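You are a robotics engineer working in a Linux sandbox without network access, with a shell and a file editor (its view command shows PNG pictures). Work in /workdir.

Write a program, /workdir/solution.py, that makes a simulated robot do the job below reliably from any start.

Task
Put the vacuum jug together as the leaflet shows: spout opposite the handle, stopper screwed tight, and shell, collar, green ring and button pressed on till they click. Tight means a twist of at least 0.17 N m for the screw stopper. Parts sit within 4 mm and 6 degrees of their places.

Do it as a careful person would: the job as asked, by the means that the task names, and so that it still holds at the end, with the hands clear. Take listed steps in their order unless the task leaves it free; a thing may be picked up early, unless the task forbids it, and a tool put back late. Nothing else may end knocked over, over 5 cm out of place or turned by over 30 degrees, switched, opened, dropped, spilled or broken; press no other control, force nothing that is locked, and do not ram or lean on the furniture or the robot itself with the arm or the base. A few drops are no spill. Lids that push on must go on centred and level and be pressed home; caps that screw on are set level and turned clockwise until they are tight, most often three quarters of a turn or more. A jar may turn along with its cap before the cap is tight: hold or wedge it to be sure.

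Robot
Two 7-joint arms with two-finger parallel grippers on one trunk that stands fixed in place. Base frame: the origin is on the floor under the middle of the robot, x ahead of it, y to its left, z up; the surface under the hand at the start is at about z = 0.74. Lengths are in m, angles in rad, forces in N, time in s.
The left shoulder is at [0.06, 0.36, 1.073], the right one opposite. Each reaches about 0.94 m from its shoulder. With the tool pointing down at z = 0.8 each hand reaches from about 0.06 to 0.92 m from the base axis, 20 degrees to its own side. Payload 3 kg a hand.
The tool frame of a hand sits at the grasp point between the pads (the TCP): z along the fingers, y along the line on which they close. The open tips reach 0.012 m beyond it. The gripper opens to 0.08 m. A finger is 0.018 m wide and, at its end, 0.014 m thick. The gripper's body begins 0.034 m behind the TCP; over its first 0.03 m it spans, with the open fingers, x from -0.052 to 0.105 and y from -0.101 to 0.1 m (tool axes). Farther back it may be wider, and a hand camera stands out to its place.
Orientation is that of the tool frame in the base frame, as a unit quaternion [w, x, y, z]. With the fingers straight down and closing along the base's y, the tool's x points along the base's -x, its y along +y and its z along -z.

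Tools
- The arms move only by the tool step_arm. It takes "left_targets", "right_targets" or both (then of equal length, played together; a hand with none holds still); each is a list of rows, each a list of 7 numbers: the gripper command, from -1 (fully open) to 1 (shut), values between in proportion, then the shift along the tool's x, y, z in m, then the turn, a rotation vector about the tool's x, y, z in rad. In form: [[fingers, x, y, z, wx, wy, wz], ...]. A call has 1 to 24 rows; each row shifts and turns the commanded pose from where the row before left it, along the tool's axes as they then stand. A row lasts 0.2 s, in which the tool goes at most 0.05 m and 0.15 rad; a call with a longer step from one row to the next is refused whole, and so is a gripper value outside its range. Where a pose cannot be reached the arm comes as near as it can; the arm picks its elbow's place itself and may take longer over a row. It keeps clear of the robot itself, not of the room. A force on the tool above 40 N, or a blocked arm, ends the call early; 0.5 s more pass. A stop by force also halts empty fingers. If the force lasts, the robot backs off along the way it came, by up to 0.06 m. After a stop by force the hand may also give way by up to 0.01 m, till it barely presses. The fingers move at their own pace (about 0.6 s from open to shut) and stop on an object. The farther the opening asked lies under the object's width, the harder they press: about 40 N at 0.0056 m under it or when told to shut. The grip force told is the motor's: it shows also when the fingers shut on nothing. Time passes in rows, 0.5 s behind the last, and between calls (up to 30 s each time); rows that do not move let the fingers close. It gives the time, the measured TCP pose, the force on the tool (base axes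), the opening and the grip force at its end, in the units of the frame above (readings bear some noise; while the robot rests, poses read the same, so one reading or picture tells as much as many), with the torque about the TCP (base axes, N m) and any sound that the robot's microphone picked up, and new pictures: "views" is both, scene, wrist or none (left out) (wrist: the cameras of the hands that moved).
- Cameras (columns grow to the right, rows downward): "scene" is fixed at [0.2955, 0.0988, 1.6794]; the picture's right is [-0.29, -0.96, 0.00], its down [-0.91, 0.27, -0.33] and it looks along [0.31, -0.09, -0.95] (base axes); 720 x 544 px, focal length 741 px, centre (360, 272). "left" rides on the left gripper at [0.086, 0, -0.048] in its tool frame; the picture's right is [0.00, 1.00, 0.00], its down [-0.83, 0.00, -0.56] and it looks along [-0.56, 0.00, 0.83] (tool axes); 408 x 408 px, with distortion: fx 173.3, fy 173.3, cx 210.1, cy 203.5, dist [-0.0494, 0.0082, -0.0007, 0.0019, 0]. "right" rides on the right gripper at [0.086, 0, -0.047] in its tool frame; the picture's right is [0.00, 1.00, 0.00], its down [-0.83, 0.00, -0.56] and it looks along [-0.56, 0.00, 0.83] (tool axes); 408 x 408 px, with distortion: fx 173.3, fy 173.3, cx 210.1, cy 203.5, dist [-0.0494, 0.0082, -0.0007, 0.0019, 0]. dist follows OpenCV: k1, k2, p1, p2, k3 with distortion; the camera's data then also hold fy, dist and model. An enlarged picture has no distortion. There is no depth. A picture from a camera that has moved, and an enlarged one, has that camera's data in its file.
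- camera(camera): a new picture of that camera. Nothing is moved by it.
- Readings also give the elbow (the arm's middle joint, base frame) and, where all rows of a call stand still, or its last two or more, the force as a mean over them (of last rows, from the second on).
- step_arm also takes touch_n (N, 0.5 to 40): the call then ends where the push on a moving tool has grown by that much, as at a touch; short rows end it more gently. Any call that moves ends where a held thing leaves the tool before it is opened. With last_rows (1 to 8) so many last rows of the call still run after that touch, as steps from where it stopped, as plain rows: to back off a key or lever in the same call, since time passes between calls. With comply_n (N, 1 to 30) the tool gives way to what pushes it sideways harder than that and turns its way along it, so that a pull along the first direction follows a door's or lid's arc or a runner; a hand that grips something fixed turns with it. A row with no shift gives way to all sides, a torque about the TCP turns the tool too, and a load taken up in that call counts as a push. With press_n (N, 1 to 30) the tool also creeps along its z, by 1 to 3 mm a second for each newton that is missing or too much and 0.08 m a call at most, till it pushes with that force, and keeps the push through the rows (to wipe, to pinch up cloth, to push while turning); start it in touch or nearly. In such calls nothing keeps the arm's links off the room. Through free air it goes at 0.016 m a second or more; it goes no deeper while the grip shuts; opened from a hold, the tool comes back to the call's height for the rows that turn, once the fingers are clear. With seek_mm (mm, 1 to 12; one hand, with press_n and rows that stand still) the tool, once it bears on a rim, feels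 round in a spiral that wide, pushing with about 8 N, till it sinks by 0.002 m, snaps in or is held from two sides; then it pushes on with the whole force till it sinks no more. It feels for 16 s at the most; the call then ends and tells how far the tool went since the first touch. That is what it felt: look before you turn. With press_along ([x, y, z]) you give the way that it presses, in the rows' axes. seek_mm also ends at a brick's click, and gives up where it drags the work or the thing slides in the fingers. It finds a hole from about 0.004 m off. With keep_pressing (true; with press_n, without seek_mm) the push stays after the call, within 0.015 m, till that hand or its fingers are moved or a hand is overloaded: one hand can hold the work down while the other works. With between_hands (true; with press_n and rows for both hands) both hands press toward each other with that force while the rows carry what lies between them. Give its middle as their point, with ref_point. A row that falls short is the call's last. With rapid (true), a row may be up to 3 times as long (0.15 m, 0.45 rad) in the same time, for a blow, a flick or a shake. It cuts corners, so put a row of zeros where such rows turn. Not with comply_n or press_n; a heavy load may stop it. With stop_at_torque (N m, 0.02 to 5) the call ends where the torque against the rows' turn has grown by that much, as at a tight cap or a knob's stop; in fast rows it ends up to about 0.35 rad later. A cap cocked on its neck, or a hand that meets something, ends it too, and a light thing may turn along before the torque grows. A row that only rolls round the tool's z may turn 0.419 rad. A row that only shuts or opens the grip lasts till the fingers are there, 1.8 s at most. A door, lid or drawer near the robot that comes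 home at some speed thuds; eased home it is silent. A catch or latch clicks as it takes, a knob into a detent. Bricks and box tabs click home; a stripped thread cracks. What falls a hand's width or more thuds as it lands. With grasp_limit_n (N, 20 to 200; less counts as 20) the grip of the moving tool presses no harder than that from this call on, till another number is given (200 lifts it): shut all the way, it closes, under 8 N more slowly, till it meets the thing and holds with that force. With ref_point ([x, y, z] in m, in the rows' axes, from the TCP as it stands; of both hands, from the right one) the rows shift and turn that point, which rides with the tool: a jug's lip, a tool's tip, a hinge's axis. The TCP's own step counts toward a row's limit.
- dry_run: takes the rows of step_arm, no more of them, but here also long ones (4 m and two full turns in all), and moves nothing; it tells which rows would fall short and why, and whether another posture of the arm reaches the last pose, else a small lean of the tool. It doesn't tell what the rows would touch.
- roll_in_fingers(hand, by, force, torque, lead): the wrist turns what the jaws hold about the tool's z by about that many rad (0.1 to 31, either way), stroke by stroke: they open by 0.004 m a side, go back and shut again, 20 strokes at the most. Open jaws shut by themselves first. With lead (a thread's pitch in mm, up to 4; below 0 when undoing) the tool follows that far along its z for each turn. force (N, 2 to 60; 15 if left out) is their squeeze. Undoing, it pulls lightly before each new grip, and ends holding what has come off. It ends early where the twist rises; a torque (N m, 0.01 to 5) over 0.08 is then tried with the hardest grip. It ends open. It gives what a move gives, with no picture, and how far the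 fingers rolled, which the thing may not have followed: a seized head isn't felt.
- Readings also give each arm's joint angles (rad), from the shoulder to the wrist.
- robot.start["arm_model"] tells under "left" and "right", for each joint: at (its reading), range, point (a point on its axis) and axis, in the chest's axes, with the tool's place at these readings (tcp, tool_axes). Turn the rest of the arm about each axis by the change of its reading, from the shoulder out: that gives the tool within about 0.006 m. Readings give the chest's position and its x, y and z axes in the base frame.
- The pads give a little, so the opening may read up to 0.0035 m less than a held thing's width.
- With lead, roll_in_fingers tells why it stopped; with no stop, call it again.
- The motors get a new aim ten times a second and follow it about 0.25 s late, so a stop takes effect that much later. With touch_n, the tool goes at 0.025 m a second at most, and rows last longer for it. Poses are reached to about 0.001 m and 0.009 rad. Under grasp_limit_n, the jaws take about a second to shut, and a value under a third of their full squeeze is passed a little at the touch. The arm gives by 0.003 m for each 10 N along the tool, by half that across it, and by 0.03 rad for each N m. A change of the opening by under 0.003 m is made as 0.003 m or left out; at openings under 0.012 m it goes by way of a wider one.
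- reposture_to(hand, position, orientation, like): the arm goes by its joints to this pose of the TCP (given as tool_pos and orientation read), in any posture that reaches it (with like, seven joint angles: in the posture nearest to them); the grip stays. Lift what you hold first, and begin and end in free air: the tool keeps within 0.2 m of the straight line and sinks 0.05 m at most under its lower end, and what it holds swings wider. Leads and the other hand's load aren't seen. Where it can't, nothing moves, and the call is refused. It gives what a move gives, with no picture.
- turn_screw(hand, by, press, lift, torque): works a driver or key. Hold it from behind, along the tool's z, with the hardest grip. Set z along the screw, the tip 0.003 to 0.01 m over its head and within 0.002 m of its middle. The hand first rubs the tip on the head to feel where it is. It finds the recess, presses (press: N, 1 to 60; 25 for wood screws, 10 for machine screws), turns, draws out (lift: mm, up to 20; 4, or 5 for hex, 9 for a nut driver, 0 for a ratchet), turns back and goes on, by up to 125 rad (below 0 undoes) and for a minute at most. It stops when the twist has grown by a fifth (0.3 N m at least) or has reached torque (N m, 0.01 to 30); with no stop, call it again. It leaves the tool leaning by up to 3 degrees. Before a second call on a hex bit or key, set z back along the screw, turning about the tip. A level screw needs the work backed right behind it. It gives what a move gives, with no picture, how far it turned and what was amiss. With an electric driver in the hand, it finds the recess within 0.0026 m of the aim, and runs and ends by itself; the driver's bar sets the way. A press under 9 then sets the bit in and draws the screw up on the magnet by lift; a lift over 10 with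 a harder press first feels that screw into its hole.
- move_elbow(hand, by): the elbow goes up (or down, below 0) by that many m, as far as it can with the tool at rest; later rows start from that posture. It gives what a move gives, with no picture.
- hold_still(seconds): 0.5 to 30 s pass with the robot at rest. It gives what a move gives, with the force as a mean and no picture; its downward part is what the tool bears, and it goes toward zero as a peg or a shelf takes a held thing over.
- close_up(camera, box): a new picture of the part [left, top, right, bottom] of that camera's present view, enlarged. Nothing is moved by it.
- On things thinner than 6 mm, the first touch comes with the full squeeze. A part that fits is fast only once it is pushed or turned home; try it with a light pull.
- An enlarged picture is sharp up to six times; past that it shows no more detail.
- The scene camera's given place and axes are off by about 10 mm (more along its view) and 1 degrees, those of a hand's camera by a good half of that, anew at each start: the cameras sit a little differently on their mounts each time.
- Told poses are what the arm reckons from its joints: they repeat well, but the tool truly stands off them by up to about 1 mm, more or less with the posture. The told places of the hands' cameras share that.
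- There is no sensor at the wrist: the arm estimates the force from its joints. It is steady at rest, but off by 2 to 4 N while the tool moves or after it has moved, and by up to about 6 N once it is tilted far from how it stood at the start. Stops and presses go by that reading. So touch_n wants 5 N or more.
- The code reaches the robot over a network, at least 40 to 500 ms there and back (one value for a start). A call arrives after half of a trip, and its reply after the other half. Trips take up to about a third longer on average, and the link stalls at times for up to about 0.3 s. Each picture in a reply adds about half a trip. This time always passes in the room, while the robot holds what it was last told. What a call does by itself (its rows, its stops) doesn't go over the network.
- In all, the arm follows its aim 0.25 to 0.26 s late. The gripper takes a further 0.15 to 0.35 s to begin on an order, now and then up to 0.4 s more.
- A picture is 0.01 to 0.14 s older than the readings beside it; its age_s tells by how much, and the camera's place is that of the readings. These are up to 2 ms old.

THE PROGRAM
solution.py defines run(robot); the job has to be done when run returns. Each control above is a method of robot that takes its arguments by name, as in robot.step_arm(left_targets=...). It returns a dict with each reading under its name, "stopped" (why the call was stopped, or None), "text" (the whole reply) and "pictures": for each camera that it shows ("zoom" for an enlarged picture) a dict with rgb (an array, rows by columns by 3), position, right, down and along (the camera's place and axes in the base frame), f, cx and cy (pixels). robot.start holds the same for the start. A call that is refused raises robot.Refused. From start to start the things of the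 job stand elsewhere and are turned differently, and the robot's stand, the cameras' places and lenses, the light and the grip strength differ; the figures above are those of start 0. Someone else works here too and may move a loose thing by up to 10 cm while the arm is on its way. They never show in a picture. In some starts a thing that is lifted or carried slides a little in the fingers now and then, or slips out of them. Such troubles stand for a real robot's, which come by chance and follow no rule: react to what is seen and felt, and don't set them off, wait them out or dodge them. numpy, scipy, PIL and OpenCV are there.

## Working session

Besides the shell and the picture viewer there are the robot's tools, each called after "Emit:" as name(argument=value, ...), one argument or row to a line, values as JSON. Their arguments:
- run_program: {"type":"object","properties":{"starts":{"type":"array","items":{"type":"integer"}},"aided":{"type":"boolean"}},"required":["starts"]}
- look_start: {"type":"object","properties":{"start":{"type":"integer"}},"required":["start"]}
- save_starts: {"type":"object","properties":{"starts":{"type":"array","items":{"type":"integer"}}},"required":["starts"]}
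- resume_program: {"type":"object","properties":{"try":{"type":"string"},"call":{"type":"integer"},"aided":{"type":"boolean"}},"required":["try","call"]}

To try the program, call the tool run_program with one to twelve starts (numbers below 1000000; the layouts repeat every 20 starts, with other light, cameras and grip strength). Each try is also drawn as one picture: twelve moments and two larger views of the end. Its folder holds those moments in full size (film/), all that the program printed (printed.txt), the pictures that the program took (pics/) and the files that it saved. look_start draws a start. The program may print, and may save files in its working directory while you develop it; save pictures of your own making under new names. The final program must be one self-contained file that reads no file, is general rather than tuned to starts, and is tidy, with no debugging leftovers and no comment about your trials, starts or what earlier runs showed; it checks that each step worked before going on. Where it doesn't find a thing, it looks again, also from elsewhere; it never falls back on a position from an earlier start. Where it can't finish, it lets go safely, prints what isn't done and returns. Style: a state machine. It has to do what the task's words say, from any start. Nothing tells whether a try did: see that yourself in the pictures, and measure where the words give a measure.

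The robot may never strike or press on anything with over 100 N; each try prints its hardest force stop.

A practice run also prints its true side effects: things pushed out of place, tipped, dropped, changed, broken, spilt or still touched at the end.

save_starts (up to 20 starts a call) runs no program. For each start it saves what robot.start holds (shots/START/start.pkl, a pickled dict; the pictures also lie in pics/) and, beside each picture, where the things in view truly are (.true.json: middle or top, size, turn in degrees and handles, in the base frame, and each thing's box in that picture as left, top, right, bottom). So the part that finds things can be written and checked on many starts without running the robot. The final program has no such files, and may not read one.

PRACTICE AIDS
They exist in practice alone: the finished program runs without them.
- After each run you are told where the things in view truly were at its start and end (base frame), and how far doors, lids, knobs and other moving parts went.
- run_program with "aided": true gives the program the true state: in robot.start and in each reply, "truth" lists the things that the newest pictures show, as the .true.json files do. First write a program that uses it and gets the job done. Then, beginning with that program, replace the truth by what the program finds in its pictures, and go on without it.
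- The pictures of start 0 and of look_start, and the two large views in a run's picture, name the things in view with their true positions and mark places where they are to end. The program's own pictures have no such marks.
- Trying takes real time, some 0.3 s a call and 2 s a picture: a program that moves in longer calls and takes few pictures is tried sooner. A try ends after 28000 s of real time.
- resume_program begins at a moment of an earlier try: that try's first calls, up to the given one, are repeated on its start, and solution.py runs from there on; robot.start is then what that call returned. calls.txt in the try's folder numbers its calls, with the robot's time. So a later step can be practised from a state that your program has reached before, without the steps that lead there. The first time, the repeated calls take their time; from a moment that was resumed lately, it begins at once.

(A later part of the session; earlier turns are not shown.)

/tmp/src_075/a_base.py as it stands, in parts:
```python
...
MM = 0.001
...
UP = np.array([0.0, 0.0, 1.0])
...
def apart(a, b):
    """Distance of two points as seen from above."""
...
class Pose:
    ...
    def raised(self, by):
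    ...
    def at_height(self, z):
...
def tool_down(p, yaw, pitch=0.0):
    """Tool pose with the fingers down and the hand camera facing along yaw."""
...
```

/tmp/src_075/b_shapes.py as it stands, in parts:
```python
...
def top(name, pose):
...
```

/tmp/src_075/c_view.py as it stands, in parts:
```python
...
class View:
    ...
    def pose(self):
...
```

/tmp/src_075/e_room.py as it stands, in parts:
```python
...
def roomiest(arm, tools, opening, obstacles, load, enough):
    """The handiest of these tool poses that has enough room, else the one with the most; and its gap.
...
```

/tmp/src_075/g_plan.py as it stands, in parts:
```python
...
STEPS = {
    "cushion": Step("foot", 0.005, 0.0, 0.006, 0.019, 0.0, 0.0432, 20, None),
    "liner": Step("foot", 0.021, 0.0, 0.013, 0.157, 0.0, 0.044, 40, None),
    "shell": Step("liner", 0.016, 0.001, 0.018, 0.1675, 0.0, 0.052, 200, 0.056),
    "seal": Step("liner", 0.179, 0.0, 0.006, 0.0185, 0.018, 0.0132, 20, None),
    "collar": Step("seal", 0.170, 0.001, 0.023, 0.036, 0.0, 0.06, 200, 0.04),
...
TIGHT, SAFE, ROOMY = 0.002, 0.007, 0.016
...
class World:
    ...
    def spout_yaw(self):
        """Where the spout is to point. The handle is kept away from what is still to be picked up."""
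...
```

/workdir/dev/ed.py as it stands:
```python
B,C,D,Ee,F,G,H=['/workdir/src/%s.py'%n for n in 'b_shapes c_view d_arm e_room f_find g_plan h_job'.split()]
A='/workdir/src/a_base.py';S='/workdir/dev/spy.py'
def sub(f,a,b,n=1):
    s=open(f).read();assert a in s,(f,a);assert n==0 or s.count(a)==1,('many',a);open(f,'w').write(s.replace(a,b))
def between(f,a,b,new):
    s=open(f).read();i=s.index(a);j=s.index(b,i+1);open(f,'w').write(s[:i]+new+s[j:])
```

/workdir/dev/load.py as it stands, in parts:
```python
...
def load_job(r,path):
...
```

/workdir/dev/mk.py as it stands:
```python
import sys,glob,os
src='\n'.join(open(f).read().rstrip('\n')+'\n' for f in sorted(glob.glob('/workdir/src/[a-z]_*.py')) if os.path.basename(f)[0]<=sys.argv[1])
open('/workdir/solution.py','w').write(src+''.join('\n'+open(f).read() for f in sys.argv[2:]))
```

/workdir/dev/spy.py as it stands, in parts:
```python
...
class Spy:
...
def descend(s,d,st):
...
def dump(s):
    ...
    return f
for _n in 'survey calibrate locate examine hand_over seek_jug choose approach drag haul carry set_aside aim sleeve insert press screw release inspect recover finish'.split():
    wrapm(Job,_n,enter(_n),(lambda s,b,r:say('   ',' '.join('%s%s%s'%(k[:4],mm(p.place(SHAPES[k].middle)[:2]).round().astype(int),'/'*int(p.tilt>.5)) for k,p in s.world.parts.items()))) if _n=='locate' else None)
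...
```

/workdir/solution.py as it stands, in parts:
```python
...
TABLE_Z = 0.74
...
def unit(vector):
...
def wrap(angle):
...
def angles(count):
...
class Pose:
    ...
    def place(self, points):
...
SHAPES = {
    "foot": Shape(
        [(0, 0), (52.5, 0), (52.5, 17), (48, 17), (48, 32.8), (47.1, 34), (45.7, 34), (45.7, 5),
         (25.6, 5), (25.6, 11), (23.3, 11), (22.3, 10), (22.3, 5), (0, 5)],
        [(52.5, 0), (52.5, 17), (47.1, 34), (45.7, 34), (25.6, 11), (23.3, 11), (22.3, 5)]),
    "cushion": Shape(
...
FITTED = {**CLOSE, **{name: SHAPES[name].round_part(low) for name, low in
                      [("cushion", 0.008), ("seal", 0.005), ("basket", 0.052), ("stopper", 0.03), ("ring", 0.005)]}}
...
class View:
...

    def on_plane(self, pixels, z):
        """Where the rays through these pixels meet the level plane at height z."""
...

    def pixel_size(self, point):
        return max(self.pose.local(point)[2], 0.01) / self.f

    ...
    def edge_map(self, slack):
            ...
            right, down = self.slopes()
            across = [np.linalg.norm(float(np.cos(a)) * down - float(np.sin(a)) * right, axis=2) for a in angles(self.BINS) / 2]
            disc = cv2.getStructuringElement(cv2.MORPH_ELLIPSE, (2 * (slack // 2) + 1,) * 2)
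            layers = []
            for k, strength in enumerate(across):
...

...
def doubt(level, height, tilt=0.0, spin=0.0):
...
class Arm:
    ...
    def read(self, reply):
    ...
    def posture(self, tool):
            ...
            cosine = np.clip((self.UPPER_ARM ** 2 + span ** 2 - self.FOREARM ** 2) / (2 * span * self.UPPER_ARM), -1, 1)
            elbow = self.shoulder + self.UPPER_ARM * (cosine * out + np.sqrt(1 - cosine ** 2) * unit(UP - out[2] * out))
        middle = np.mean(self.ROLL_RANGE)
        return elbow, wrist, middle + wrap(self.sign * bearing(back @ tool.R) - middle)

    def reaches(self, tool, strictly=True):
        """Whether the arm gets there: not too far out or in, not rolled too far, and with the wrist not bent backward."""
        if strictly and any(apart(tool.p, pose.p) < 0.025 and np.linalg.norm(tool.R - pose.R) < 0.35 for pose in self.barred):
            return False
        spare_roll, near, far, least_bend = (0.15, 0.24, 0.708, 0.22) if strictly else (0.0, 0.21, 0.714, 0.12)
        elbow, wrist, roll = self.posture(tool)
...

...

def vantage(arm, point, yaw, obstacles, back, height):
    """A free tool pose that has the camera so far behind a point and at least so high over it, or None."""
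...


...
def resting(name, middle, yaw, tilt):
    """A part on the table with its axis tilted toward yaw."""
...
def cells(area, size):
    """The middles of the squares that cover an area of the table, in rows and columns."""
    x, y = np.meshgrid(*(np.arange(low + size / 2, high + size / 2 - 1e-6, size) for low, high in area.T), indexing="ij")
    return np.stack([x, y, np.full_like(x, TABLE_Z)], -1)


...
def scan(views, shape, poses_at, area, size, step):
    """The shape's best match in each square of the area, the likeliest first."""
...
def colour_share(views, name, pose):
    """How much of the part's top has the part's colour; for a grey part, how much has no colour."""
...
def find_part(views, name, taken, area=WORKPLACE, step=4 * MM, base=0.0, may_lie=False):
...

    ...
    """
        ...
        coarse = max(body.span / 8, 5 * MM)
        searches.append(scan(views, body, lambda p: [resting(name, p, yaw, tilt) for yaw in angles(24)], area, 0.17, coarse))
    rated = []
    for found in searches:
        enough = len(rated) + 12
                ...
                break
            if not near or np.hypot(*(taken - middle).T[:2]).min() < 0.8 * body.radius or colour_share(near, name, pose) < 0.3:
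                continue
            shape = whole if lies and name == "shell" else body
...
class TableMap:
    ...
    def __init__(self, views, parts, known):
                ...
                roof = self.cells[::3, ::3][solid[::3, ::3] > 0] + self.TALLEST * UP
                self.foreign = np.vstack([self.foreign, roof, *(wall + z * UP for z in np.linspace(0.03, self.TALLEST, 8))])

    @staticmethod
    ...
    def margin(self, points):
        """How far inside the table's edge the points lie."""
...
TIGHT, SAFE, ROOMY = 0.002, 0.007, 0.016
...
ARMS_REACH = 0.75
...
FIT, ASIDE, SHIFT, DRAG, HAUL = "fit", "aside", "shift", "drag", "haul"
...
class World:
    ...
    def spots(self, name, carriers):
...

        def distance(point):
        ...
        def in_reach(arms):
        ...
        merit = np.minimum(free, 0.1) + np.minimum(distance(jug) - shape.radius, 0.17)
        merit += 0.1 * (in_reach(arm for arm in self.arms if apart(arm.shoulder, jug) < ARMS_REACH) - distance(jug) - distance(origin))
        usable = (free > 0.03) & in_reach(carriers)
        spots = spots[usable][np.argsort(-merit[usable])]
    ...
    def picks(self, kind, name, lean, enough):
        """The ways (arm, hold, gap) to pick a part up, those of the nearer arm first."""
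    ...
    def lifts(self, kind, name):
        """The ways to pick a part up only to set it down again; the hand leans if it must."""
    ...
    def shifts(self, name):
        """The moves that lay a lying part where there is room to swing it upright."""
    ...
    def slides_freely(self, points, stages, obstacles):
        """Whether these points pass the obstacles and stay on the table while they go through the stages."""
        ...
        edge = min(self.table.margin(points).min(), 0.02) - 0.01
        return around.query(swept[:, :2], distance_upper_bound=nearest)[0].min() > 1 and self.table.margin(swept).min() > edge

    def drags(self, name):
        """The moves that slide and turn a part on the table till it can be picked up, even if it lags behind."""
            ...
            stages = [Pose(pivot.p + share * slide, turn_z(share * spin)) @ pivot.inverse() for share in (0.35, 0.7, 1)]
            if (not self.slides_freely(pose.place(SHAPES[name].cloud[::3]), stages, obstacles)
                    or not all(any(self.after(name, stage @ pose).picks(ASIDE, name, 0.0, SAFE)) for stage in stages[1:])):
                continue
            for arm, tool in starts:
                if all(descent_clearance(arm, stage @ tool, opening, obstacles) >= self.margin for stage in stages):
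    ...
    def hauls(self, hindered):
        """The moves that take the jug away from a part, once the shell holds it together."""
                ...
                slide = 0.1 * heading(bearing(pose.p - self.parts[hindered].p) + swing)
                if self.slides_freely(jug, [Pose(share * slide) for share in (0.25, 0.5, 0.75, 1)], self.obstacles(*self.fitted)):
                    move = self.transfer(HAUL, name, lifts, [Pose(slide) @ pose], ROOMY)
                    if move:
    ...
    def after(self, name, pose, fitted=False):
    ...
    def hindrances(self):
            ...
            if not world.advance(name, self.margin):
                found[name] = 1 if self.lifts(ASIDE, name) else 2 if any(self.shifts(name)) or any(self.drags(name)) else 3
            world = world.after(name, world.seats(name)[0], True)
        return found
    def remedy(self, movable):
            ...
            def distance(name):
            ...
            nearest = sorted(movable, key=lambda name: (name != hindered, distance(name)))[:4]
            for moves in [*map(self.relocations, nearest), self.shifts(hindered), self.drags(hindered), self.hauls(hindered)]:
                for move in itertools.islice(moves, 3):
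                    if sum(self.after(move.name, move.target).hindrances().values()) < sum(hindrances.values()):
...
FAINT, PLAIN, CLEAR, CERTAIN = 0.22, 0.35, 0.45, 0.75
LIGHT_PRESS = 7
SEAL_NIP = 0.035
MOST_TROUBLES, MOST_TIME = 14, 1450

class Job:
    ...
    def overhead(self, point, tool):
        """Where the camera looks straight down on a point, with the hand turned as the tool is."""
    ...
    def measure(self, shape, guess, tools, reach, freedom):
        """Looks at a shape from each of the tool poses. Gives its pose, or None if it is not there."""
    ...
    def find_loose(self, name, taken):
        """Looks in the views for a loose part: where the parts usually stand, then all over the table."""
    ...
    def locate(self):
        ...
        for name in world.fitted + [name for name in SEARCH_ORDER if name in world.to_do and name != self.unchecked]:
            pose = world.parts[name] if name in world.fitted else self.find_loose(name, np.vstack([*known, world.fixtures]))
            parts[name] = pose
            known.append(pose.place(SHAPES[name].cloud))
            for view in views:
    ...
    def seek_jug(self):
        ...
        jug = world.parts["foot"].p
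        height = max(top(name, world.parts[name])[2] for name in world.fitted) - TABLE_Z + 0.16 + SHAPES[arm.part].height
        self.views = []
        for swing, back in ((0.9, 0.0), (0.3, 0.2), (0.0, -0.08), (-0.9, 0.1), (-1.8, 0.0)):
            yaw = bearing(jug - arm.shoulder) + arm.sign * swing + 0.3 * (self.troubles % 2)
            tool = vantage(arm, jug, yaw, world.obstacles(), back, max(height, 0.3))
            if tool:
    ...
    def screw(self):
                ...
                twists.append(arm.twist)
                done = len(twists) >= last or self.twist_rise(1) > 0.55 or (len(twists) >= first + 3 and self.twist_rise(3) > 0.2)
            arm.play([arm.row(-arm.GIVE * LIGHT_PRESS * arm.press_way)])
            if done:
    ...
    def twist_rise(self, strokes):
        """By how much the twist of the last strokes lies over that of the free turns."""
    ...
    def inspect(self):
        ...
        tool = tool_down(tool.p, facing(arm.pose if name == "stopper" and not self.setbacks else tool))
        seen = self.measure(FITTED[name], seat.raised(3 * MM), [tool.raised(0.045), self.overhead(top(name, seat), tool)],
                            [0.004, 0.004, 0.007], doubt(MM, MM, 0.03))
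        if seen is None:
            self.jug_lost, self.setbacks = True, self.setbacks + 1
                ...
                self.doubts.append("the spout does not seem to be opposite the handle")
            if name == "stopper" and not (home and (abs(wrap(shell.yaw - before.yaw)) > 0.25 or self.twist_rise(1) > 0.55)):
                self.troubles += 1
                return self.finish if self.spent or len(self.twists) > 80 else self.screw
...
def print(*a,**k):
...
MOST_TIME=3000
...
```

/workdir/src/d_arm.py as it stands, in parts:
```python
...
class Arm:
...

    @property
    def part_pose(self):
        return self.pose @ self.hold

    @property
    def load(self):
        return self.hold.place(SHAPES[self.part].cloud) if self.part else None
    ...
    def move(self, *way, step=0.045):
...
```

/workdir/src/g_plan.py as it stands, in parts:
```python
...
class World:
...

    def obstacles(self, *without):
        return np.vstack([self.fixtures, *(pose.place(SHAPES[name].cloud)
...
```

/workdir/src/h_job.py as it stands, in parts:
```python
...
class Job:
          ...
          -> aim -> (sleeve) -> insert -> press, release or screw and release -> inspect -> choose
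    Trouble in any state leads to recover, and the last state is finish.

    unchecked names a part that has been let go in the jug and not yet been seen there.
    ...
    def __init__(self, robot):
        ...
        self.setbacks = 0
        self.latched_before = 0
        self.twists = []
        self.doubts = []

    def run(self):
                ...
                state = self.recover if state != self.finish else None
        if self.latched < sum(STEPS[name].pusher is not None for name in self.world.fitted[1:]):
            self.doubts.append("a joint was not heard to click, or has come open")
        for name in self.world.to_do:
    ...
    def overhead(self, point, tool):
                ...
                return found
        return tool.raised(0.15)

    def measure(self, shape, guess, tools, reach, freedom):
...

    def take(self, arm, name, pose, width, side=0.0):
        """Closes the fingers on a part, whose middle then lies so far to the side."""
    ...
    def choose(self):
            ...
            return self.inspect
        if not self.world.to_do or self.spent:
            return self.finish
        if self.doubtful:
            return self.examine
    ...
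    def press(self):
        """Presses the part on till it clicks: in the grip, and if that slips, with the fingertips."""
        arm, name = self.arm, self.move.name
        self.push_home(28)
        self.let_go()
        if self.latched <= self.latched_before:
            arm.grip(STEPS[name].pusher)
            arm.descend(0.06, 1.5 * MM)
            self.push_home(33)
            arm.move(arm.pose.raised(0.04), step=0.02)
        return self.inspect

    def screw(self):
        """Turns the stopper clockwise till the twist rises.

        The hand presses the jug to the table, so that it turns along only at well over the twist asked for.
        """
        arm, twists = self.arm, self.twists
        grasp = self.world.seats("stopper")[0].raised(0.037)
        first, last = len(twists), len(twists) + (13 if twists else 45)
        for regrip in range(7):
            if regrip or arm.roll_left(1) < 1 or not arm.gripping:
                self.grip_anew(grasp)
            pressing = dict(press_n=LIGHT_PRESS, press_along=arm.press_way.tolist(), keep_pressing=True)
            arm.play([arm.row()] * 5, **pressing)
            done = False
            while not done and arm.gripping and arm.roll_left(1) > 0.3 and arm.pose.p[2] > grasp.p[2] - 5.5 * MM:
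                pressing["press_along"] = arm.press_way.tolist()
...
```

```bash
cd /workdir; cat > dev/e81.py <<'E'
from ed import *
sub(H,'''        return tool.raised(0.15)
''','''        return tool.raised(0.1)
''')
sub(H,'''    Trouble in any state leads to recover, and the last state is finish.
''','''    A missing click leads to mend, trouble in any state to recover, and the last state is finish.
''')
sub(H,'''        self.latched_before = 0
''','''        self.latched_before = 0
        self.clicks_given_up = 0
''')
sub(H,'''        if self.latched < sum(STEPS[name].pusher is not None for name in self.world.fitted[1:]):
''','''        if self.clicks_missing > 0:
''')
sub(H,'''    @property
    def doubtful(self):''','''    @property
    def clicks_missing(self):
        return len(self.world.pressed_on) - self.latched

    @property
    def doubtful(self):''')
sub(G,'''    def obstacles(self, *without):''','''    @property
    def pressed_on(self):
        return [name for name in self.fitted[1:] if STEPS[name].pusher is not None]

    def obstacles(self, *without):''')
sub(H,'''    def take(self, arm''','''    def push_with_fingertips(self, name):
        """Comes down on a part that clicks, pushes it home and goes up again."""
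        arm, self.latched_before = self.arm, self.latched
        arm.grip(STEPS[name].pusher)
        arm.descend(0.06, 1.5 * MM)
        self.push_home(33)
        arm.move(arm.pose.raised(0.04), step=0.02)

    def take(self, arm''')
between(H,'''        arm, name = self.arm, self.move.name
        self.push_home(28)''','''    def screw''','''        self.push_home(28)
        self.let_go()
        if self.latched <= self.latched_before:
            self.push_with_fingertips(self.move.name)
        return self.inspect

    def mend(self):
        """Presses on the top of the jug, and so on every joint, since one has not clicked or has come open."""
        world, missing = self.world, self.clicks_missing
        topmost, pressed = world.fitted[-1], world.pressed_on[-1]
        point = top(topmost, world.parts[topmost]) + 0.03 * UP
        arm = min(self.arms, key=lambda arm: apart(arm.shoulder, point))
        tools = [tool_down(point, world.spout_yaw() + flip + by) for flip in (0, np.pi) for by in (0, 0.5, -0.5)]
        tool, _ = roomiest(arm, tools, STEPS[pressed].pusher, world.obstacles(*world.fitted), None, ROOMY)
        if tool:
            self.use(arm)
            seen = self.measure_jug(topmost, tool, [0.02])
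            arm.move(Pose(seen.at_height(point[2]).p, tool.R), step=0.01)
            self.push_with_fingertips(pressed)
        if self.clicks_missing >= missing:
            self.clicks_given_up = self.clicks_missing
        return self.choose

''')
sub(H,'''        if not self.world.to_do or self.spent:
            return self.finish
''','''        if self.clicks_missing > self.clicks_given_up and not self.spent:
            return self.mend
        if not self.world.to_do or self.spent:
            return self.finish
''')
sub(S,'inspect recover finish','inspect mend recover finish')
E
cd dev; python3 e81.py; cd ..; ls runs/078_start169/state_6*; cat > dev/x40.py <<'E'

def run(robot):
    r=Spy(robot)
    j=load_job(r,'/workdir/runs/078_start169/state_644.pkl')
    j.troubles=1
    def first():
        del j.survey
        return j.choose
    j.survey=first
    try: j.run()
    finally: pickle.dump(_joints,open('joints.pkl','wb'));pickle.dump(_views,open('views.pkl','wb'))
E
python3 dev/mk.py h dev/spy.py dev/load.py dev/x40.py
```

```text
runs/078_start169/state_611.pkl
runs/078_start169/state_644.pkl
runs/078_start169/state_658.pkl
runs/078_start169/state_679.pkl
```

Emit:
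resume_program(
  try="078_start169",
  call=644,
)

```text
start 169: the program ran to its end; ended at 1131 s after 82 calls; force stops 0; side effects: none; picture: runs/079_start169/film.png
truly, at the start (base frame, m): jug foot middle [0.518, 0.146, 0.757], turned -81.0 degrees; liner cushion middle [0.669, -0.085, 0.748], turned -76.0 degrees; mirrored flask liner middle [0.649, 0.263, 0.822], turned -174.0 degrees; neck seal middle [0.455, -0.115, 0.747], turned 0.0 degrees; tea leaf basket middle [0.564, 0.042, 0.781], turned 38.0 degrees; steel jug shell middle [0.5, 0.321, 0.781], turned 175.0 degrees; spout collar middle [0.474, -0.232, 0.763], turned 158.0 degrees; screw stopper middle [0.492, 0.016, 0.762], turned -95.0 degrees; marker ring middle [0.401, 0.104, 0.745], turned -117.0 degrees; pouring button middle [0.381, -0.1, 0.751], turned 138.0 degrees; oval serving board middle [0.668, -0.41, 0.832], turned -90.0 degrees; oval serving board middle [0.726, -0.41, 0.832], turned -90.0 degrees; oval serving board middle [0.784, -0.41, 0.832], turned -90.0 degrees; board holder middle [0.754, -0.41, 0.777], turned -90.0 degrees; oval serving board middle [0.842, -0.41, 0.832], turned -90.0 degrees; jug leaflet middle [0.883, 0.066, 0.873], turned -85.0 degrees
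truly, at the end (base frame, m): jug foot middle [0.665, 0.318, 0.757], turned -172.0 degrees; steel jug shell middle [0.69, 0.317, 0.84], turned 177.0 degrees; spout collar middle [0.655, 0.318, 0.934], turned 178.0 degrees; screw stopper middle [0.665, 0.318, 0.96], turned -146.0 degrees; marker ring middle [0.665, 0.318, 0.979], turned -103.0 degrees; pouring button middle [0.665, 0.318, 0.984], turned -178.0 degrees
Not sure: a joint was not heard to click, or has come open.
```

```bash
cd /workdir; cat runs/079_start169/log.txt | cut -c1-170 | head -70
```

```text
choose c3 t1031
mend c3 t1031
   measure ring [3.8 4.1 2.8] z236.8 tilt 0.000 q 0.91 0.91 0.83 0.91 0.92 v1
      # 12 touch z259.2 F0.4 w29.9
      # 13 touch z259.2 F0.0 w29.9
   descend 60.0 short 44.4 F0.0
      # 22 ['heard: snap'] z257.6 F17.4 w29.9
   push 10 dz -1.5 1 F9.5
choose c24 t1060
mend c24 t1060
   measure ring [-0.4  0.3  2.3] z236.3 tilt 0.000 q 0.94 0.94 0.78 0.94 0.91 v3
      # 31 touch z258.2 F1.7 w29.9
      # 32 touch z258.2 F1.1 w29.9
   descend 60.0 short 44.0 F1.1
   push 15 dz -1.4 0 F12.5
choose c48 t1087
approach c48 t1087 button left fits gap 30 lean 0.00
   measure button [-0.3  1.5  0.2] z0.2 tilt 0.000 q 0.94 0.94 0.80 0.94 0.89 v5
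   descend 35.6 short -0.8 F0.0
   hold [-0.   0.3 -0.7] [ -1.6 -11.7  -0. ] w26.6 q 0.62 v6
carry c60 t1102
aim c61 t1102 button left fits gap 30 lean 0.01
   measure ring [ 0.4 -0.1 -0. ] z234.0 tilt 0.000 q 0.93 0.93 0.89 0.93 0.93 v8
insert c65 t1109
   hold [ 0.  -0.   0.8] [ 1.4 -1.2  0. ] w26.3 q 0.64 v9
   hold [ 0.  0. -0.] [-0.3 -1.2 -0. ] w26.3 q 0.65 v10
   lined [-0.2  0.3 -0.7] [ 3.4 -6.5]
   descend 11.5 short 2.2 F7.9
press c71 t1116
      # 73 ['heard: snap'] z257.9 F10.0 w26.3
   push 3 dz -1.0 1 F9.9
   letgo calls 2 w35.3 of 28.0
inspect c76 t1123
   measure button [ 0.1  0.3 -3. ] z233.0 tilt 0.002 q 0.81 0.81 0.85 0.81 0.96 v12
choose c80 t1126
finish c80 t1126
!! Not sure: a joint was not heard to click, or has come open.
```

```bash
cd /workdir; python3 dev/mk.py h; python3 -m pyflakes solution.py 2>&1 | head; awk 'length>120{print FILENAME": "FNR": "length}' src/*.py; python3 - <<'E'
import re,ast,collections
s=open('solution.py').read();t=ast.parse(s)
names=collections.Counter(re.findall(r'[A-Za-z_]\w*',s))
defs=set()
for n in ast.walk(t):
    if isinstance(n,(ast.FunctionDef,ast.ClassDef)): defs.add(n.name)
    if isinstance(n,ast.Name) and isinstance(n.ctx,ast.Store): defs.add(n.id)
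    if isinstance(n,ast.Attribute) and isinstance(n.ctx,ast.Store): defs.add(n.attr)
    if isinstance(n,ast.arg): defs.add(n.arg)
print([d for d in defs if names[d]<2])
# unused locals / args per function
for f in ast.walk(t):
    if isinstance(f,ast.FunctionDef):
        st={n.id for n in ast.walk(f) if isinstance(n,ast.Name) and isinstance(n.ctx,ast.Store)}|{a.arg for a in f.args.args}
        ld={n.id for n in ast.walk(f) if isinstance(n,ast.Name) and isinstance(n.ctx,ast.Load)}
        u=st-ld-{'_','self'}
        if u: print(f.name,u)
attrs_st={n.attr for n in ast.walk(t) if isinstance(n,ast.Attribute) and isinstance(n.ctx,ast.Store)}
attrs_ld={n.attr for n in ast.walk(t) if isinstance(n,ast.Attribute) and isinstance(n.ctx,ast.Load)}
print(attrs_st-attrs_ld)
E
```

```text
python3.13: No module named pyflakes
src/c_view.py: 91: 128
src/d_arm.py: 95: 122
src/d_arm.py: 96: 126
src/f_find.py: 31: 121
src/f_find.py: 80: 125
src/f_find.py: 89: 127
src/f_find.py: 153: 124
src/g_plan.py: 166: 135
src/g_plan.py: 253: 126
src/g_plan.py: 266: 123
src/g_plan.py: 280: 130
src/g_plan.py: 304: 123
src/g_plan.py: 317: 126
src/h_job.py: 371: 124
src/h_job.py: 407: 121
src/h_job.py: 648: 130
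src/h_job.py: 683: 122
src/h_job.py: 701: 124
['on_plane', '__matmul__']
set()
```

```bash
cd /workdir; cat > dev/e82.py <<'E'
from ed import *
between(C,'    def on_plane(','    def pixel_size','')
sub(C,'''            across = [np.linalg.norm(float(np.cos(a)) * down - float(np.sin(a)) * right, axis=2) for a in angles(self.BINS) / 2]
''','''            across = [np.linalg.norm(float(np.cos(a)) * down - float(np.sin(a)) * right, axis=2)
                      for a in angles(self.BINS) / 2]
''')
sub(D,'''        """Whether the arm gets there: not too far out or in, not rolled too far, and with the wrist not bent backward."""
        if strictly and any(apart(tool.p, pose.p) < 0.025 and np.linalg.norm(tool.R - pose.R) < 0.35 for pose in self.barred):
            return False
''','''        """Whether the arm gets there: not too far out or in, not rolled too far, the wrist not bent backward."""
        if strictly and any(apart(tool.p, pose.p) < 0.025 and np.linalg.norm(tool.R - pose.R) < 0.35
                            for pose in self.barred):
            return False
''')
sub(D,'''            elbow = self.shoulder + self.UPPER_ARM * (cosine * out + np.sqrt(1 - cosine ** 2) * unit(UP - out[2] * out))
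''','''            elbow = self.shoulder + self.UPPER_ARM * (cosine * out + np.sqrt(1 - cosine ** 2) * unit(UP - out[2] * out))
''')
sub(F,'''    x, y = np.meshgrid(*(np.arange(low + size / 2, high + size / 2 - 1e-6, size) for low, high in area.T), indexing="ij")
''','''    steps = [np.arange(low + size / 2, high + size / 2 - 1e-6, size) for low, high in area.T]
    x, y = np.meshgrid(*steps, indexing="ij")
''')
sub(F,'''        searches.append(scan(views, body, lambda p: [resting(name, p, yaw, tilt) for yaw in angles(24)], area, 0.17, coarse))
''','''        searches.append(scan(views, body, lambda p: [resting(name, p, yaw, tilt) for yaw in angles(24)],
                             area, 0.17, coarse))
''')
sub(F,'''            if not near or np.hypot(*(taken - middle).T[:2]).min() < 0.8 * body.radius or colour_share(near, name, pose) < 0.3:
''','''            occupied = np.hypot(*(taken - middle).T[:2]).min() < 0.8 * body.radius
            if not near or occupied or colour_share(near, name, pose) < 0.3:
''')
sub(F,'''                self.foreign = np.vstack([self.foreign, roof, *(wall + z * UP for z in np.linspace(0.03, self.TALLEST, 8))])
''','''                walls = [wall + z * UP for z in np.linspace(0.03, self.TALLEST, 8)]
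                self.foreign = np.vstack([self.foreign, roof, *walls])
''')
sub(G,'''        merit += 0.1 * (in_reach(arm for arm in self.arms if apart(arm.shoulder, jug) < ARMS_REACH) - distance(jug) - distance(origin))
''','''        fitters = [arm for arm in self.arms if apart(arm.shoulder, jug) < ARMS_REACH]
        merit += 0.1 * (in_reach(fitters) - distance(jug) - distance(origin))
''')
sub(G,'''        return around.query(swept[:, :2], distance_upper_bound=nearest)[0].min() > 1 and self.table.margin(swept).min() > edge
''','''        clear = np.isinf(around.query(swept[:, :2], distance_upper_bound=nearest)[0]).all()
        return clear and self.table.margin(swept).min() > edge
''')
sub(G,'''            if (not self.slides_freely(pose.place(SHAPES[name].cloud[::3]), stages, obstacles)
                    or not all(any(self.after(name, stage @ pose).picks(ASIDE, name, 0.0, SAFE)) for stage in stages[1:])):
                continue
''','''            if not self.slides_freely(pose.place(SHAPES[name].cloud[::3]), stages, obstacles):
                continue
            if not all(any(self.after(name, stage @ pose).picks(ASIDE, name, 0.0, SAFE)) for stage in stages[1:]):
                continue
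''')
sub(G,'''                if self.slides_freely(jug, [Pose(share * slide) for share in (0.25, 0.5, 0.75, 1)], self.obstacles(*self.fitted)):
''','''                stages = [Pose(share * slide) for share in (0.25, 0.5, 0.75, 1)]
                if self.slides_freely(jug, stages, self.obstacles(*self.fitted)):
''')
sub(G,'''                found[name] = 1 if self.lifts(ASIDE, name) else 2 if any(self.shifts(name)) or any(self.drags(name)) else 3
''','''                otherwise = itertools.chain(self.shifts(name), self.drags(name))
                found[name] = 1 if self.lifts(ASIDE, name) else 2 if any(otherwise) else 3
''')
sub(G,'''            for moves in [*map(self.relocations, nearest), self.shifts(hindered), self.drags(hindered), self.hauls(hindered)]:
''','''            last_resorts = self.shifts(hindered), self.drags(hindered), self.hauls(hindered)
            for moves in (*map(self.relocations, nearest), *last_resorts):
''')
sub(H,'''            pose = world.parts[name] if name in world.fitted else self.find_loose(name, np.vstack([*known, world.fixtures]))
            parts[name] = pose
''','''            taken = np.vstack([*known, world.fixtures])
            pose = parts[name] = world.parts[name] if name in world.fitted else self.find_loose(name, taken)
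''')
sub(H,'''        height = max(top(name, world.parts[name])[2] for name in world.fitted) - TABLE_Z + 0.16 + SHAPES[arm.part].height
''','''        jug_height = max(top(name, world.parts[name])[2] for name in world.fitted) - TABLE_Z
        height = max(jug_height + SHAPES[arm.part].height + 0.16, 0.3)
''')
sub(H,'back, max(height, 0.3))','back, height)')
sub(H,'''                done = len(twists) >= last or self.twist_rise(1) > 0.55 or (len(twists) >= first + 3 and self.twist_rise(3) > 0.2)
''','''                risen = self.twist_rise(1) > HARD_TWIST or (len(twists) >= first + 3 and self.twist_rise(3) > TIGHT_TWIST)
                done = risen or len(twists) >= last
''')
sub(H,'''        seen = self.measure(FITTED[name], seat.raised(3 * MM), [tool.raised(0.045), self.overhead(top(name, seat), tool)],
                            [0.004, 0.004, 0.007], doubt(MM, MM, 0.03))
''','''        tools = [tool.raised(0.045), self.overhead(top(name, seat), tool)]
        seen = self.measure(FITTED[name], seat.raised(3 * MM), tools, [0.004, 0.004, 0.007], doubt(MM, MM, 0.03))
''')
sub(H,'''            if name == "stopper" and not (home and (abs(wrap(shell.yaw - before.yaw)) > 0.25 or self.twist_rise(1) > 0.55)):
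''','''            turned_along = abs(wrap(shell.yaw - before.yaw)) > 0.25
            if name == "stopper" and not (home and (turned_along or self.twist_rise(1) > HARD_TWIST)):
''')
sub(H,'''LIGHT_PRESS = 7
''','''LIGHT_PRESS = 7
TIGHT_TWIST, HARD_TWIST = 0.2, 0.55
''')
sub(H,'''                risen = self.twist_rise(1) > HARD_TWIST or (len(twists) >= first + 3 and self.twist_rise(3) > TIGHT_TWIST)
                done = risen or len(twists) >= last
''','''                tight = len(twists) >= first + 3 and self.twist_rise(3) > TIGHT_TWIST
                done = tight or self.twist_rise(1) > HARD_TWIST or len(twists) >= last
''')
sub(H,'MOST_TROUBLES, MOST_TIME = 14, 1450','MOST_TROUBLES, MOST_TIME = 14, 2400')
E
cd dev; python3 e82.py; cd ..; awk 'length>120{print FILENAME": "FNR": "length}' src/*.py; grep -n on_plane dev/*.py | cut -c1-60 | head -5; python3 dev/mk.py h dev/spy.py; python3 -c "import ast;ast.parse(open('solution.py').read())"; cd dev; (timeout 300 python3 t16.py 0 > /tmp/t16b_0.txt 2>&1 &) ; timeout 300 python3 t16.py 1 > /tmp/t16b_1.txt 2>&1; sleep 25; diff <(cat /tmp/t16_?.txt | sed 's/ [0-9]*s max.*//') <(cat /tmp/t16b_?.txt | sed 's/ [0-9]*s max.*//') && echo same
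```

```text
dev/e82.py:2:between(C,'    def on_plane(','    def pixel_si
same
```

Emit:
run_program(
  starts=[208,209,210,211,212,213,214,215],
)

```text
start 208: the program ran to its end; ended at 954 s after 519 calls; force stops 0; side effects: none; picture: runs/080_start208/film.png
truly, at the start (base frame, m): jug foot middle [0.579, 0.049, 0.757], turned 173.0 degrees; liner cushion middle [0.498, -0.193, 0.748], turned 66.0 degrees; mirrored flask liner middle [0.654, 0.285, 0.822], turned 95.0 degrees; neck seal middle [0.531, -0.068, 0.747], turned 39.0 degrees; tea leaf basket middle [0.376, -0.241, 0.781], turned -76.0 degrees; steel jug shell middle [0.387, 0.301, 0.781], turned -81.0 degrees; spout collar middle [0.395, -0.062, 0.763], turned -29.0 degrees; screw stopper middle [0.569, 0.183, 0.762], turned -82.0 degrees; marker ring middle [0.649, -0.131, 0.745], turned -4.0 degrees; pouring button middle [0.309, -0.067, 0.751], turned 24.0 degrees; oval serving board middle [0.618, -0.46, 0.832], turned -90.0 degrees; oval serving board middle [0.676, -0.46, 0.832], turned -90.0 degrees; oval serving board middle [0.734, -0.46, 0.832], turned -90.0 degrees; board holder middle [0.704, -0.46, 0.777], turned -90.0 degrees; oval serving board middle [0.792, -0.46, 0.832], turned -90.0 degrees; jug leaflet middle [0.842, -0.066, 0.873], turned -85.0 degrees
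truly, at the end (base frame, m): jug foot middle [0.58, 0.049, 0.757], turned 110.0 degrees; liner cushion middle [0.579, 0.049, 0.753], turned 3.0 degrees; mirrored flask liner middle [0.579, 0.049, 0.843], turned 12.0 degrees; neck seal middle [0.579, 0.049, 0.926], turned -24.0 degrees; tea leaf basket middle [0.58, 0.048, 0.924], turned -119.0 degrees; steel jug shell middle [0.572, 0.072, 0.84], turned -72.0 degrees; spout collar middle [0.583, 0.039, 0.934], turned -72.0 degrees; screw stopper middle [0.58, 0.049, 0.96], turned -125.0 degrees; marker ring middle [0.58, 0.049, 0.98], turned 16.0 degrees; pouring button middle [0.58, 0.049, 0.984], turned 3.0 degrees; oval serving board middle [0.618, -0.46, 0.832], turned -90.0 degrees
The jug is put together.
calls 519 MB 312

start 209: the program ran to its end; ended at 705 s after 514 calls; force stops 0; side effects: none; picture: runs/080_start209/film.png
truly, at the start (base frame, m): jug foot middle [0.518, 0.147, 0.757], turned -81.0 degrees; liner cushion middle [0.669, -0.085, 0.748], turned -76.0 degrees; mirrored flask liner middle [0.649, 0.263, 0.822], turned -174.0 degrees; neck seal middle [0.455, -0.115, 0.747], turned 0.0 degrees; tea leaf basket middle [0.564, 0.042, 0.781], turned 38.0 degrees; steel jug shell middle [0.5, 0.321, 0.781], turned 175.0 degrees; spout collar middle [0.474, -0.232, 0.763], turned 158.0 degrees; screw stopper middle [0.492, 0.016, 0.762], turned -95.0 degrees; marker ring middle [0.401, 0.104, 0.745], turned -117.0 degrees; pouring button middle [0.381, -0.1, 0.751], turned 138.0 degrees; oval serving board middle [0.668, -0.41, 0.832], turned -90.0 degrees; oval serving board middle [0.726, -0.41, 0.832], turned -90.0 degrees; oval serving board middle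 [0.784, -0.41, 0.832], turned -90.0 degrees; board holder middle [0.754, -0.41, 0.777], turned -90.0 degrees; oval serving board middle [0.842, -0.41, 0.832], turned -90.0 degrees
truly, at the end (base frame, m): jug foot middle [0.518, 0.147, 0.757], turned -122.0 degrees; liner cushion middle [0.518, 0.146, 0.753], turned 63.0 degrees; mirrored flask liner middle [0.518, 0.146, 0.843], turned 126.0 degrees; neck seal middle [0.518, 0.146, 0.926], turned 80.0 degrees; tea leaf basket middle [0.518, 0.146, 0.924], turned -43.0 degrees; steel jug shell middle [0.537, 0.162, 0.84], turned -141.0 degrees; spout collar middle [0.51, 0.14, 0.934], turned -141.0 degrees; screw stopper middle [0.518, 0.147, 0.96], turned -136.0 degrees; marker ring middle [0.518, 0.147, 0.98], turned -178.0 degrees; pouring button middle [0.518, 0.147, 0.984], turned 138.0 degrees
The jug is put together.
calls 514 MB 312

start 210: the program ran to its end; ended at 760 s after 533 calls; force stops 0; side effects: none; picture: runs/080_start210/film.png
truly, at the start (base frame, m): jug foot middle [0.549, -0.088, 0.757], turned -81.0 degrees; liner cushion middle [0.391, -0.013, 0.748], turned -112.0 degrees; mirrored flask liner middle [0.564, 0.14, 0.822], turned 92.0 degrees; neck seal middle [0.338, -0.243, 0.747], turned -18.0 degrees; tea leaf basket middle [0.481, 0.029, 0.781], turned 68.0 degrees; steel jug shell middle [0.391, 0.151, 0.781], turned 76.0 degrees; spout collar middle [0.347, -0.1, 0.763], turned -174.0 degrees; screw stopper middle [0.428, -0.239, 0.762], turned -164.0 degrees; marker ring middle [0.664, 0.007, 0.745], turned 0.0 degrees; pouring button middle [0.608, -0.254, 0.751], turned 162.0 degrees; oval serving board middle [0.618, -0.56, 0.832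], turned -90.0 degrees; oval serving board middle [0.676, -0.56, 0.832], turned -90.0 degrees; jug leaflet middle [0.869, -0.024, 0.873], turned -76.0 degrees; oval serving board middle [0.734, -0.56, 0.832], turned -90.0 degrees; board holder middle [0.704, -0.56, 0.777], turned -90.0 degrees; oval serving board middle [0.792, -0.56, 0.832], turned -90.0 degrees
truly, at the end (base frame, m): jug foot middle [0.55, -0.089, 0.757], turned -145.0 degrees; liner cushion middle [0.551, -0.089, 0.753], turned -136.0 degrees; mirrored flask liner middle [0.55, -0.09, 0.843], turned 8.0 degrees; neck seal middle [0.549, -0.09, 0.926], turned -123.0 degrees; tea leaf basket middle [0.55, -0.09, 0.924], turned 6.0 degrees; steel jug shell middle [0.572, -0.101, 0.84], turned 151.0 degrees; spout collar middle [0.541, -0.085, 0.934], turned 152.0 degrees; screw stopper middle [0.55, -0.089, 0.96], turned 132.0 degrees; marker ring middle [0.55, -0.089, 0.98], turned 40.0 degrees; pouring button middle [0.55, -0.089, 0.984], turned 142.0 degrees; oval serving board middle [0.618, -0.56, 0.832], turned -90.0 degrees; oval serving board middle [0.676, -0.56, 0.832], turned -90.0 degrees
The jug is put together.
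calls 533 MB 322

start 211: the program ran to its end; ended at 802 s after 499 calls; force stops 0; side effects: none; picture: runs/080_start211/film.png
truly, at the start (base frame, m): jug foot middle [0.463, 0.011, 0.757], turned -95.0 degrees; liner cushion middle [0.589, 0.024, 0.748], turned 91.0 degrees; mirrored flask liner middle [0.556, 0.177, 0.822], turned 175.0 degrees; neck seal middle [0.369, -0.269, 0.747], turned 87.0 degrees; tea leaf basket middle [0.595, -0.055, 0.781], turned 104.0 degrees; steel jug shell middle [0.315, 0.127, 0.781], turned 154.0 degrees; spout collar middle [0.463, -0.152, 0.763], turned 28.0 degrees; screw stopper middle [0.317, -0.108, 0.762], turned 38.0 degrees; marker ring middle [0.589, -0.184, 0.745], turned -172.0 degrees; pouring button middle [0.54, -0.27, 0.751], turned -70.0 degrees; jug leaflet middle [0.778, -0.112, 0.873], turned -94.0 degrees; oval serving board middle [0.568, -0.51, 0.832], turned -90.0 degrees; oval serving board middle [0.626, -0.51, 0.832], turned -90.0 degrees; oval serving board middle [0.684, -0.51, 0.832], turned -90.0 degrees; oval serving board middle [0.742, -0.51, 0.832], turned -90.0 degrees; board holder middle [0.654, -0.51, 0.777], turned -90.0 degrees
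truly, at the end (base frame, m): jug foot middle [0.465, 0.01, 0.757], turned -117.0 degrees; liner cushion middle [0.464, 0.01, 0.753], turned 48.0 degrees; mirrored flask liner middle [0.465, 0.011, 0.843], turned 133.0 degrees; neck seal middle [0.466, 0.011, 0.926], turned 84.0 degrees; tea leaf basket middle [0.465, 0.011, 0.924], turned 101.0 degrees; steel jug shell middle [0.472, 0.034, 0.84], turned -106.0 degrees; spout collar middle [0.462, 0.001, 0.934], turned -105.0 degrees; screw stopper middle [0.465, 0.01, 0.96], turned 16.0 degrees; marker ring middle [0.465, 0.01, 0.98], turned -132.0 degrees; pouring button middle [0.464, 0.01, 0.985], turned 70.0 degrees; oval serving board middle [0.568, -0.51, 0.832], turned -90.0 degrees; oval serving board middle [0.626, -0.51, 0.832], turned -90.0 degrees; oval serving board middle [0.684, -0.51, 0.832], turned -90.0 degrees
The jug is put together.
calls 499 MB 309

start 212: the program ran to its end; ended at 870 s after 602 calls; force stops 0; side effects: none; picture: runs/080_start212/film.png
truly, at the start (base frame, m): jug foot middle [0.445, 0.048, 0.757], turned -91.0 degrees; liner cushion middle [0.545, -0.303, 0.748], turned 147.0 degrees; mirrored flask liner middle [0.611, 0.184, 0.822], turned 29.0 degrees; neck seal middle [0.604, 0.047, 0.747], turned -108.0 degrees; tea leaf basket middle [0.456, -0.181, 0.781], turned 12.0 degrees; steel jug shell middle [0.433, 0.2, 0.824], turned -31.0 degrees; spout collar middle [0.442, -0.101, 0.763], turned -171.0 degrees; screw stopper middle [0.269, 0.04, 0.762], turned 6.0 degrees; marker ring middle [0.27, -0.077, 0.745], turned -14.0 degrees; pouring button middle [0.325, -0.222, 0.751], turned 64.0 degrees; jug leaflet middle [0.794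, 0.037, 0.873], turned -91.0 degrees; oval serving board middle [0.568, -0.51, 0.832], turned -90.0 degrees; oval serving board middle [0.626, -0.51, 0.832], turned -90.0 degrees; oval serving board middle [0.684, -0.51, 0.832], turned -90.0 degrees; board holder middle [0.654, -0.51, 0.777], turned -90.0 degrees; oval serving board middle [0.742, -0.51, 0.832], turned -90.0 degrees
truly, at the end (base frame, m): jug foot middle [0.448, 0.047, 0.757], turned 166.0 degrees; liner cushion middle [0.447, 0.046, 0.753], turned 104.0 degrees; mirrored flask liner middle [0.447, 0.047, 0.843], turned -93.0 degrees; neck seal middle [0.446, 0.047, 0.926], turned -113.0 degrees; tea leaf basket middle [0.447, 0.047, 0.924], turned -71.0 degrees; steel jug shell middle [0.469, 0.035, 0.84], turned 151.0 degrees; spout collar middle [0.439, 0.051, 0.934], turned 152.0 degrees; screw stopper middle [0.448, 0.047, 0.96], turned -78.0 degrees; marker ring middle [0.448, 0.047, 0.98], turned -14.0 degrees; pouring button middle [0.448, 0.047, 0.985], turned 85.0 degrees; oval serving board middle [0.568, -0.51, 0.832], turned -90.0 degrees; oval serving board middle [0.626, -0.51, 0.832], turned -90.0 degrees; oval serving board middle [0.684, -0.51, 0.832], turned -90.0 degrees
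pick: the fingers have missed the collar
The jug is put together.
calls 602 MB 312

start 213: the program ran to its end; ended at 1040 s after 545 calls; force stops 0; side effects: none; picture: runs/080_start213/film.png
truly, at the start (base frame, m): jug foot middle [0.541, -0.097, 0.757], turned -11.0 degrees; liner cushion middle [0.589, -0.223, 0.748], turned -177.0 degrees; mirrored flask liner middle [0.664, 0.144, 0.822], turned -57.0 degrees; neck seal middle [0.537, 0.08, 0.747], turned -172.0 degrees; tea leaf basket middle [0.456, -0.281, 0.781], turned 107.0 degrees; steel jug shell middle [0.437, 0.277, 0.781], turned 26.0 degrees; spout collar middle [0.386, 0.023, 0.763], turned 177.0 degrees; screw stopper middle [0.426, -0.127, 0.762], turned 59.0 degrees; marker ring middle [0.653, -0.123, 0.745], turned -76.0 degrees; pouring button middle [0.732, -0.02, 0.751], turned -122.0 degrees; oval serving board middle [0.668, -0.46, 0.832], turned -90.0 degrees; oval serving board middle [0.726, -0.46, 0.832], turned -90.0 degrees; oval serving board middle [0.784, -0.46, 0.832], turned -90.0 degrees; jug leaflet middle [0.919, 0.016, 0.873], turned -78.0 degrees; board holder middle [0.754, -0.46, 0.777], turned -90.0 degrees
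truly, at the end (base frame, m): jug foot middle [0.543, -0.098, 0.757], turned -54.0 degrees; mirrored flask liner middle [0.543, -0.098, 0.843], turned -119.0 degrees; neck seal middle [0.543, -0.098, 0.926], turned 136.0 degrees; tea leaf basket middle [0.544, -0.098, 0.924], turned 85.0 degrees; steel jug shell middle [0.563, -0.112, 0.84], turned 146.0 degrees; spout collar middle [0.535, -0.092, 0.934], turned 146.0 degrees; screw stopper middle [0.543, -0.098, 0.96], turned 36.0 degrees; marker ring middle [0.543, -0.098, 0.98], turned -174.0 degrees; pouring button middle [0.543, -0.098, 0.984], turned 159.0 degrees
approach: the button is no longer where it was
The jug is put together.
calls 545 MB 313

start 214: the program ran to its end; ended at 907 s after 528 calls; force stops 0; side effects: none; picture: runs/080_start214/film.png
truly, at the start (base frame, m): jug foot middle [0.47, 0.01, 0.757], turned -41.0 degrees; liner cushion middle [0.485, -0.132, 0.748], turned -24.0 degrees; mirrored flask liner middle [0.558, 0.189, 0.822], turned -103.0 degrees; neck seal middle [0.416, -0.212, 0.747], turned -163.0 degrees; tea leaf basket middle [0.356, -0.126, 0.781], turned -96.0 degrees; steel jug shell middle [0.312, 0.2, 0.781], turned 13.0 degrees; spout collar middle [0.323, 0.004, 0.763], turned -46.0 degrees; screw stopper middle [0.399, -0.309, 0.762], turned 11.0 degrees; marker ring middle [0.284, -0.109, 0.745], turned 153.0 degrees; pouring button middle [0.617, 0.006, 0.751], turned 52.0 degrees; jug leaflet middle [0.821, -0.062, 0.873], turned -89.0 degrees; oval serving board middle [0.568, -0.56, 0.832], turned -90.0 degrees; oval serving board middle [0.626, -0.56, 0.832], turned -90.0 degrees; oval serving board middle [0.684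, -0.56, 0.832], turned -90.0 degrees
truly, at the end (base frame, m): jug foot middle [0.47, 0.008, 0.757], turned -63.0 degrees; liner cushion middle [0.47, 0.008, 0.753], turned -45.0 degrees; mirrored flask liner middle [0.47, 0.007, 0.843], turned -146.0 degrees; neck seal middle [0.47, 0.007, 0.926], turned 115.0 degrees; tea leaf basket middle [0.47, 0.007, 0.924], turned -118.0 degrees; steel jug shell middle [0.489, 0.023, 0.84], turned -142.0 degrees; spout collar middle [0.462, 0.002, 0.934], turned -141.0 degrees; screw stopper middle [0.47, 0.008, 0.96], turned 9.0 degrees; marker ring middle [0.47, 0.008, 0.98], turned 133.0 degrees; pouring button middle [0.47, 0.008, 0.984], turned -28.0 degrees; oval serving board middle [0.568, -0.56, 0.832], turned -90.0 degrees; oval serving board middle [0.626, -0.56, 0.832], turned -90.0 degrees; oval serving board middle [0.684, -0.56, 0.832], turned -90.0 degrees
approach: the liner is no longer where it was
The jug is put together.
calls 528 MB 312

start 215: the program ran to its end; ended at 841 s after 500 calls; force stops 0; side effects: none; picture: runs/080_start215/film.png
truly, at the start (base frame, m): jug foot middle [0.609, 0.134, 0.757], turned -19.0 degrees; liner cushion middle [0.675, -0.083, 0.748], turned -129.0 degrees; mirrored flask liner middle [0.624, 0.283, 0.822], turned -55.0 degrees; neck seal middle [0.58, -0.148, 0.747], turned -144.0 degrees; tea leaf basket middle [0.642, 0.02, 0.781], turned -142.0 degrees; steel jug shell middle [0.387, 0.25, 0.781], turned 32.0 degrees; spout collar middle [0.465, 0.015, 0.763], turned 36.0 degrees; screw stopper middle [0.438, 0.117, 0.762], turned -125.0 degrees; marker ring middle [0.473, -0.144, 0.745], turned -107.0 degrees; pouring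 button middle [0.373, 0.037, 0.751], turned -142.0 degrees; oval serving board middle [0.618, -0.46, 0.832], turned -90.0 degrees; oval serving board middle [0.676, -0.46, 0.832], turned -90.0 degrees; oval serving board middle [0.734, -0.46, 0.832], turned -90.0 degrees; board holder middle [0.704, -0.46, 0.777], turned -90.0 degrees; jug leaflet middle [0.841, 0.05, 0.873], turned -85.0 degrees; oval serving board middle [0.792, -0.46, 0.832], turned -90.0 degrees
truly, at the end (base frame, m): jug foot middle [0.61, 0.135, 0.757], turned -40.0 degrees; liner cushion middle [0.611, 0.135, 0.753], turned 169.0 degrees; mirrored flask liner middle [0.61, 0.134, 0.843], turned -96.0 degrees; neck seal middle [0.61, 0.134, 0.926], turned -108.0 degrees; tea leaf basket middle [0.61, 0.134, 0.924], turned -163.0 degrees; steel jug shell middle [0.612, 0.159, 0.84], turned -93.0 degrees; spout collar middle [0.61, 0.125, 0.934], turned -92.0 degrees; screw stopper middle [0.61, 0.135, 0.96], turned -146.0 degrees; marker ring middle [0.61, 0.135, 0.98], turned -27.0 degrees; pouring button middle [0.61, 0.135, 0.984], turned -121.0 degrees; oval serving board middle [0.618, -0.46, 0.832], turned -90.0 degrees
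The jug is put together.
calls 500 MB 314
```

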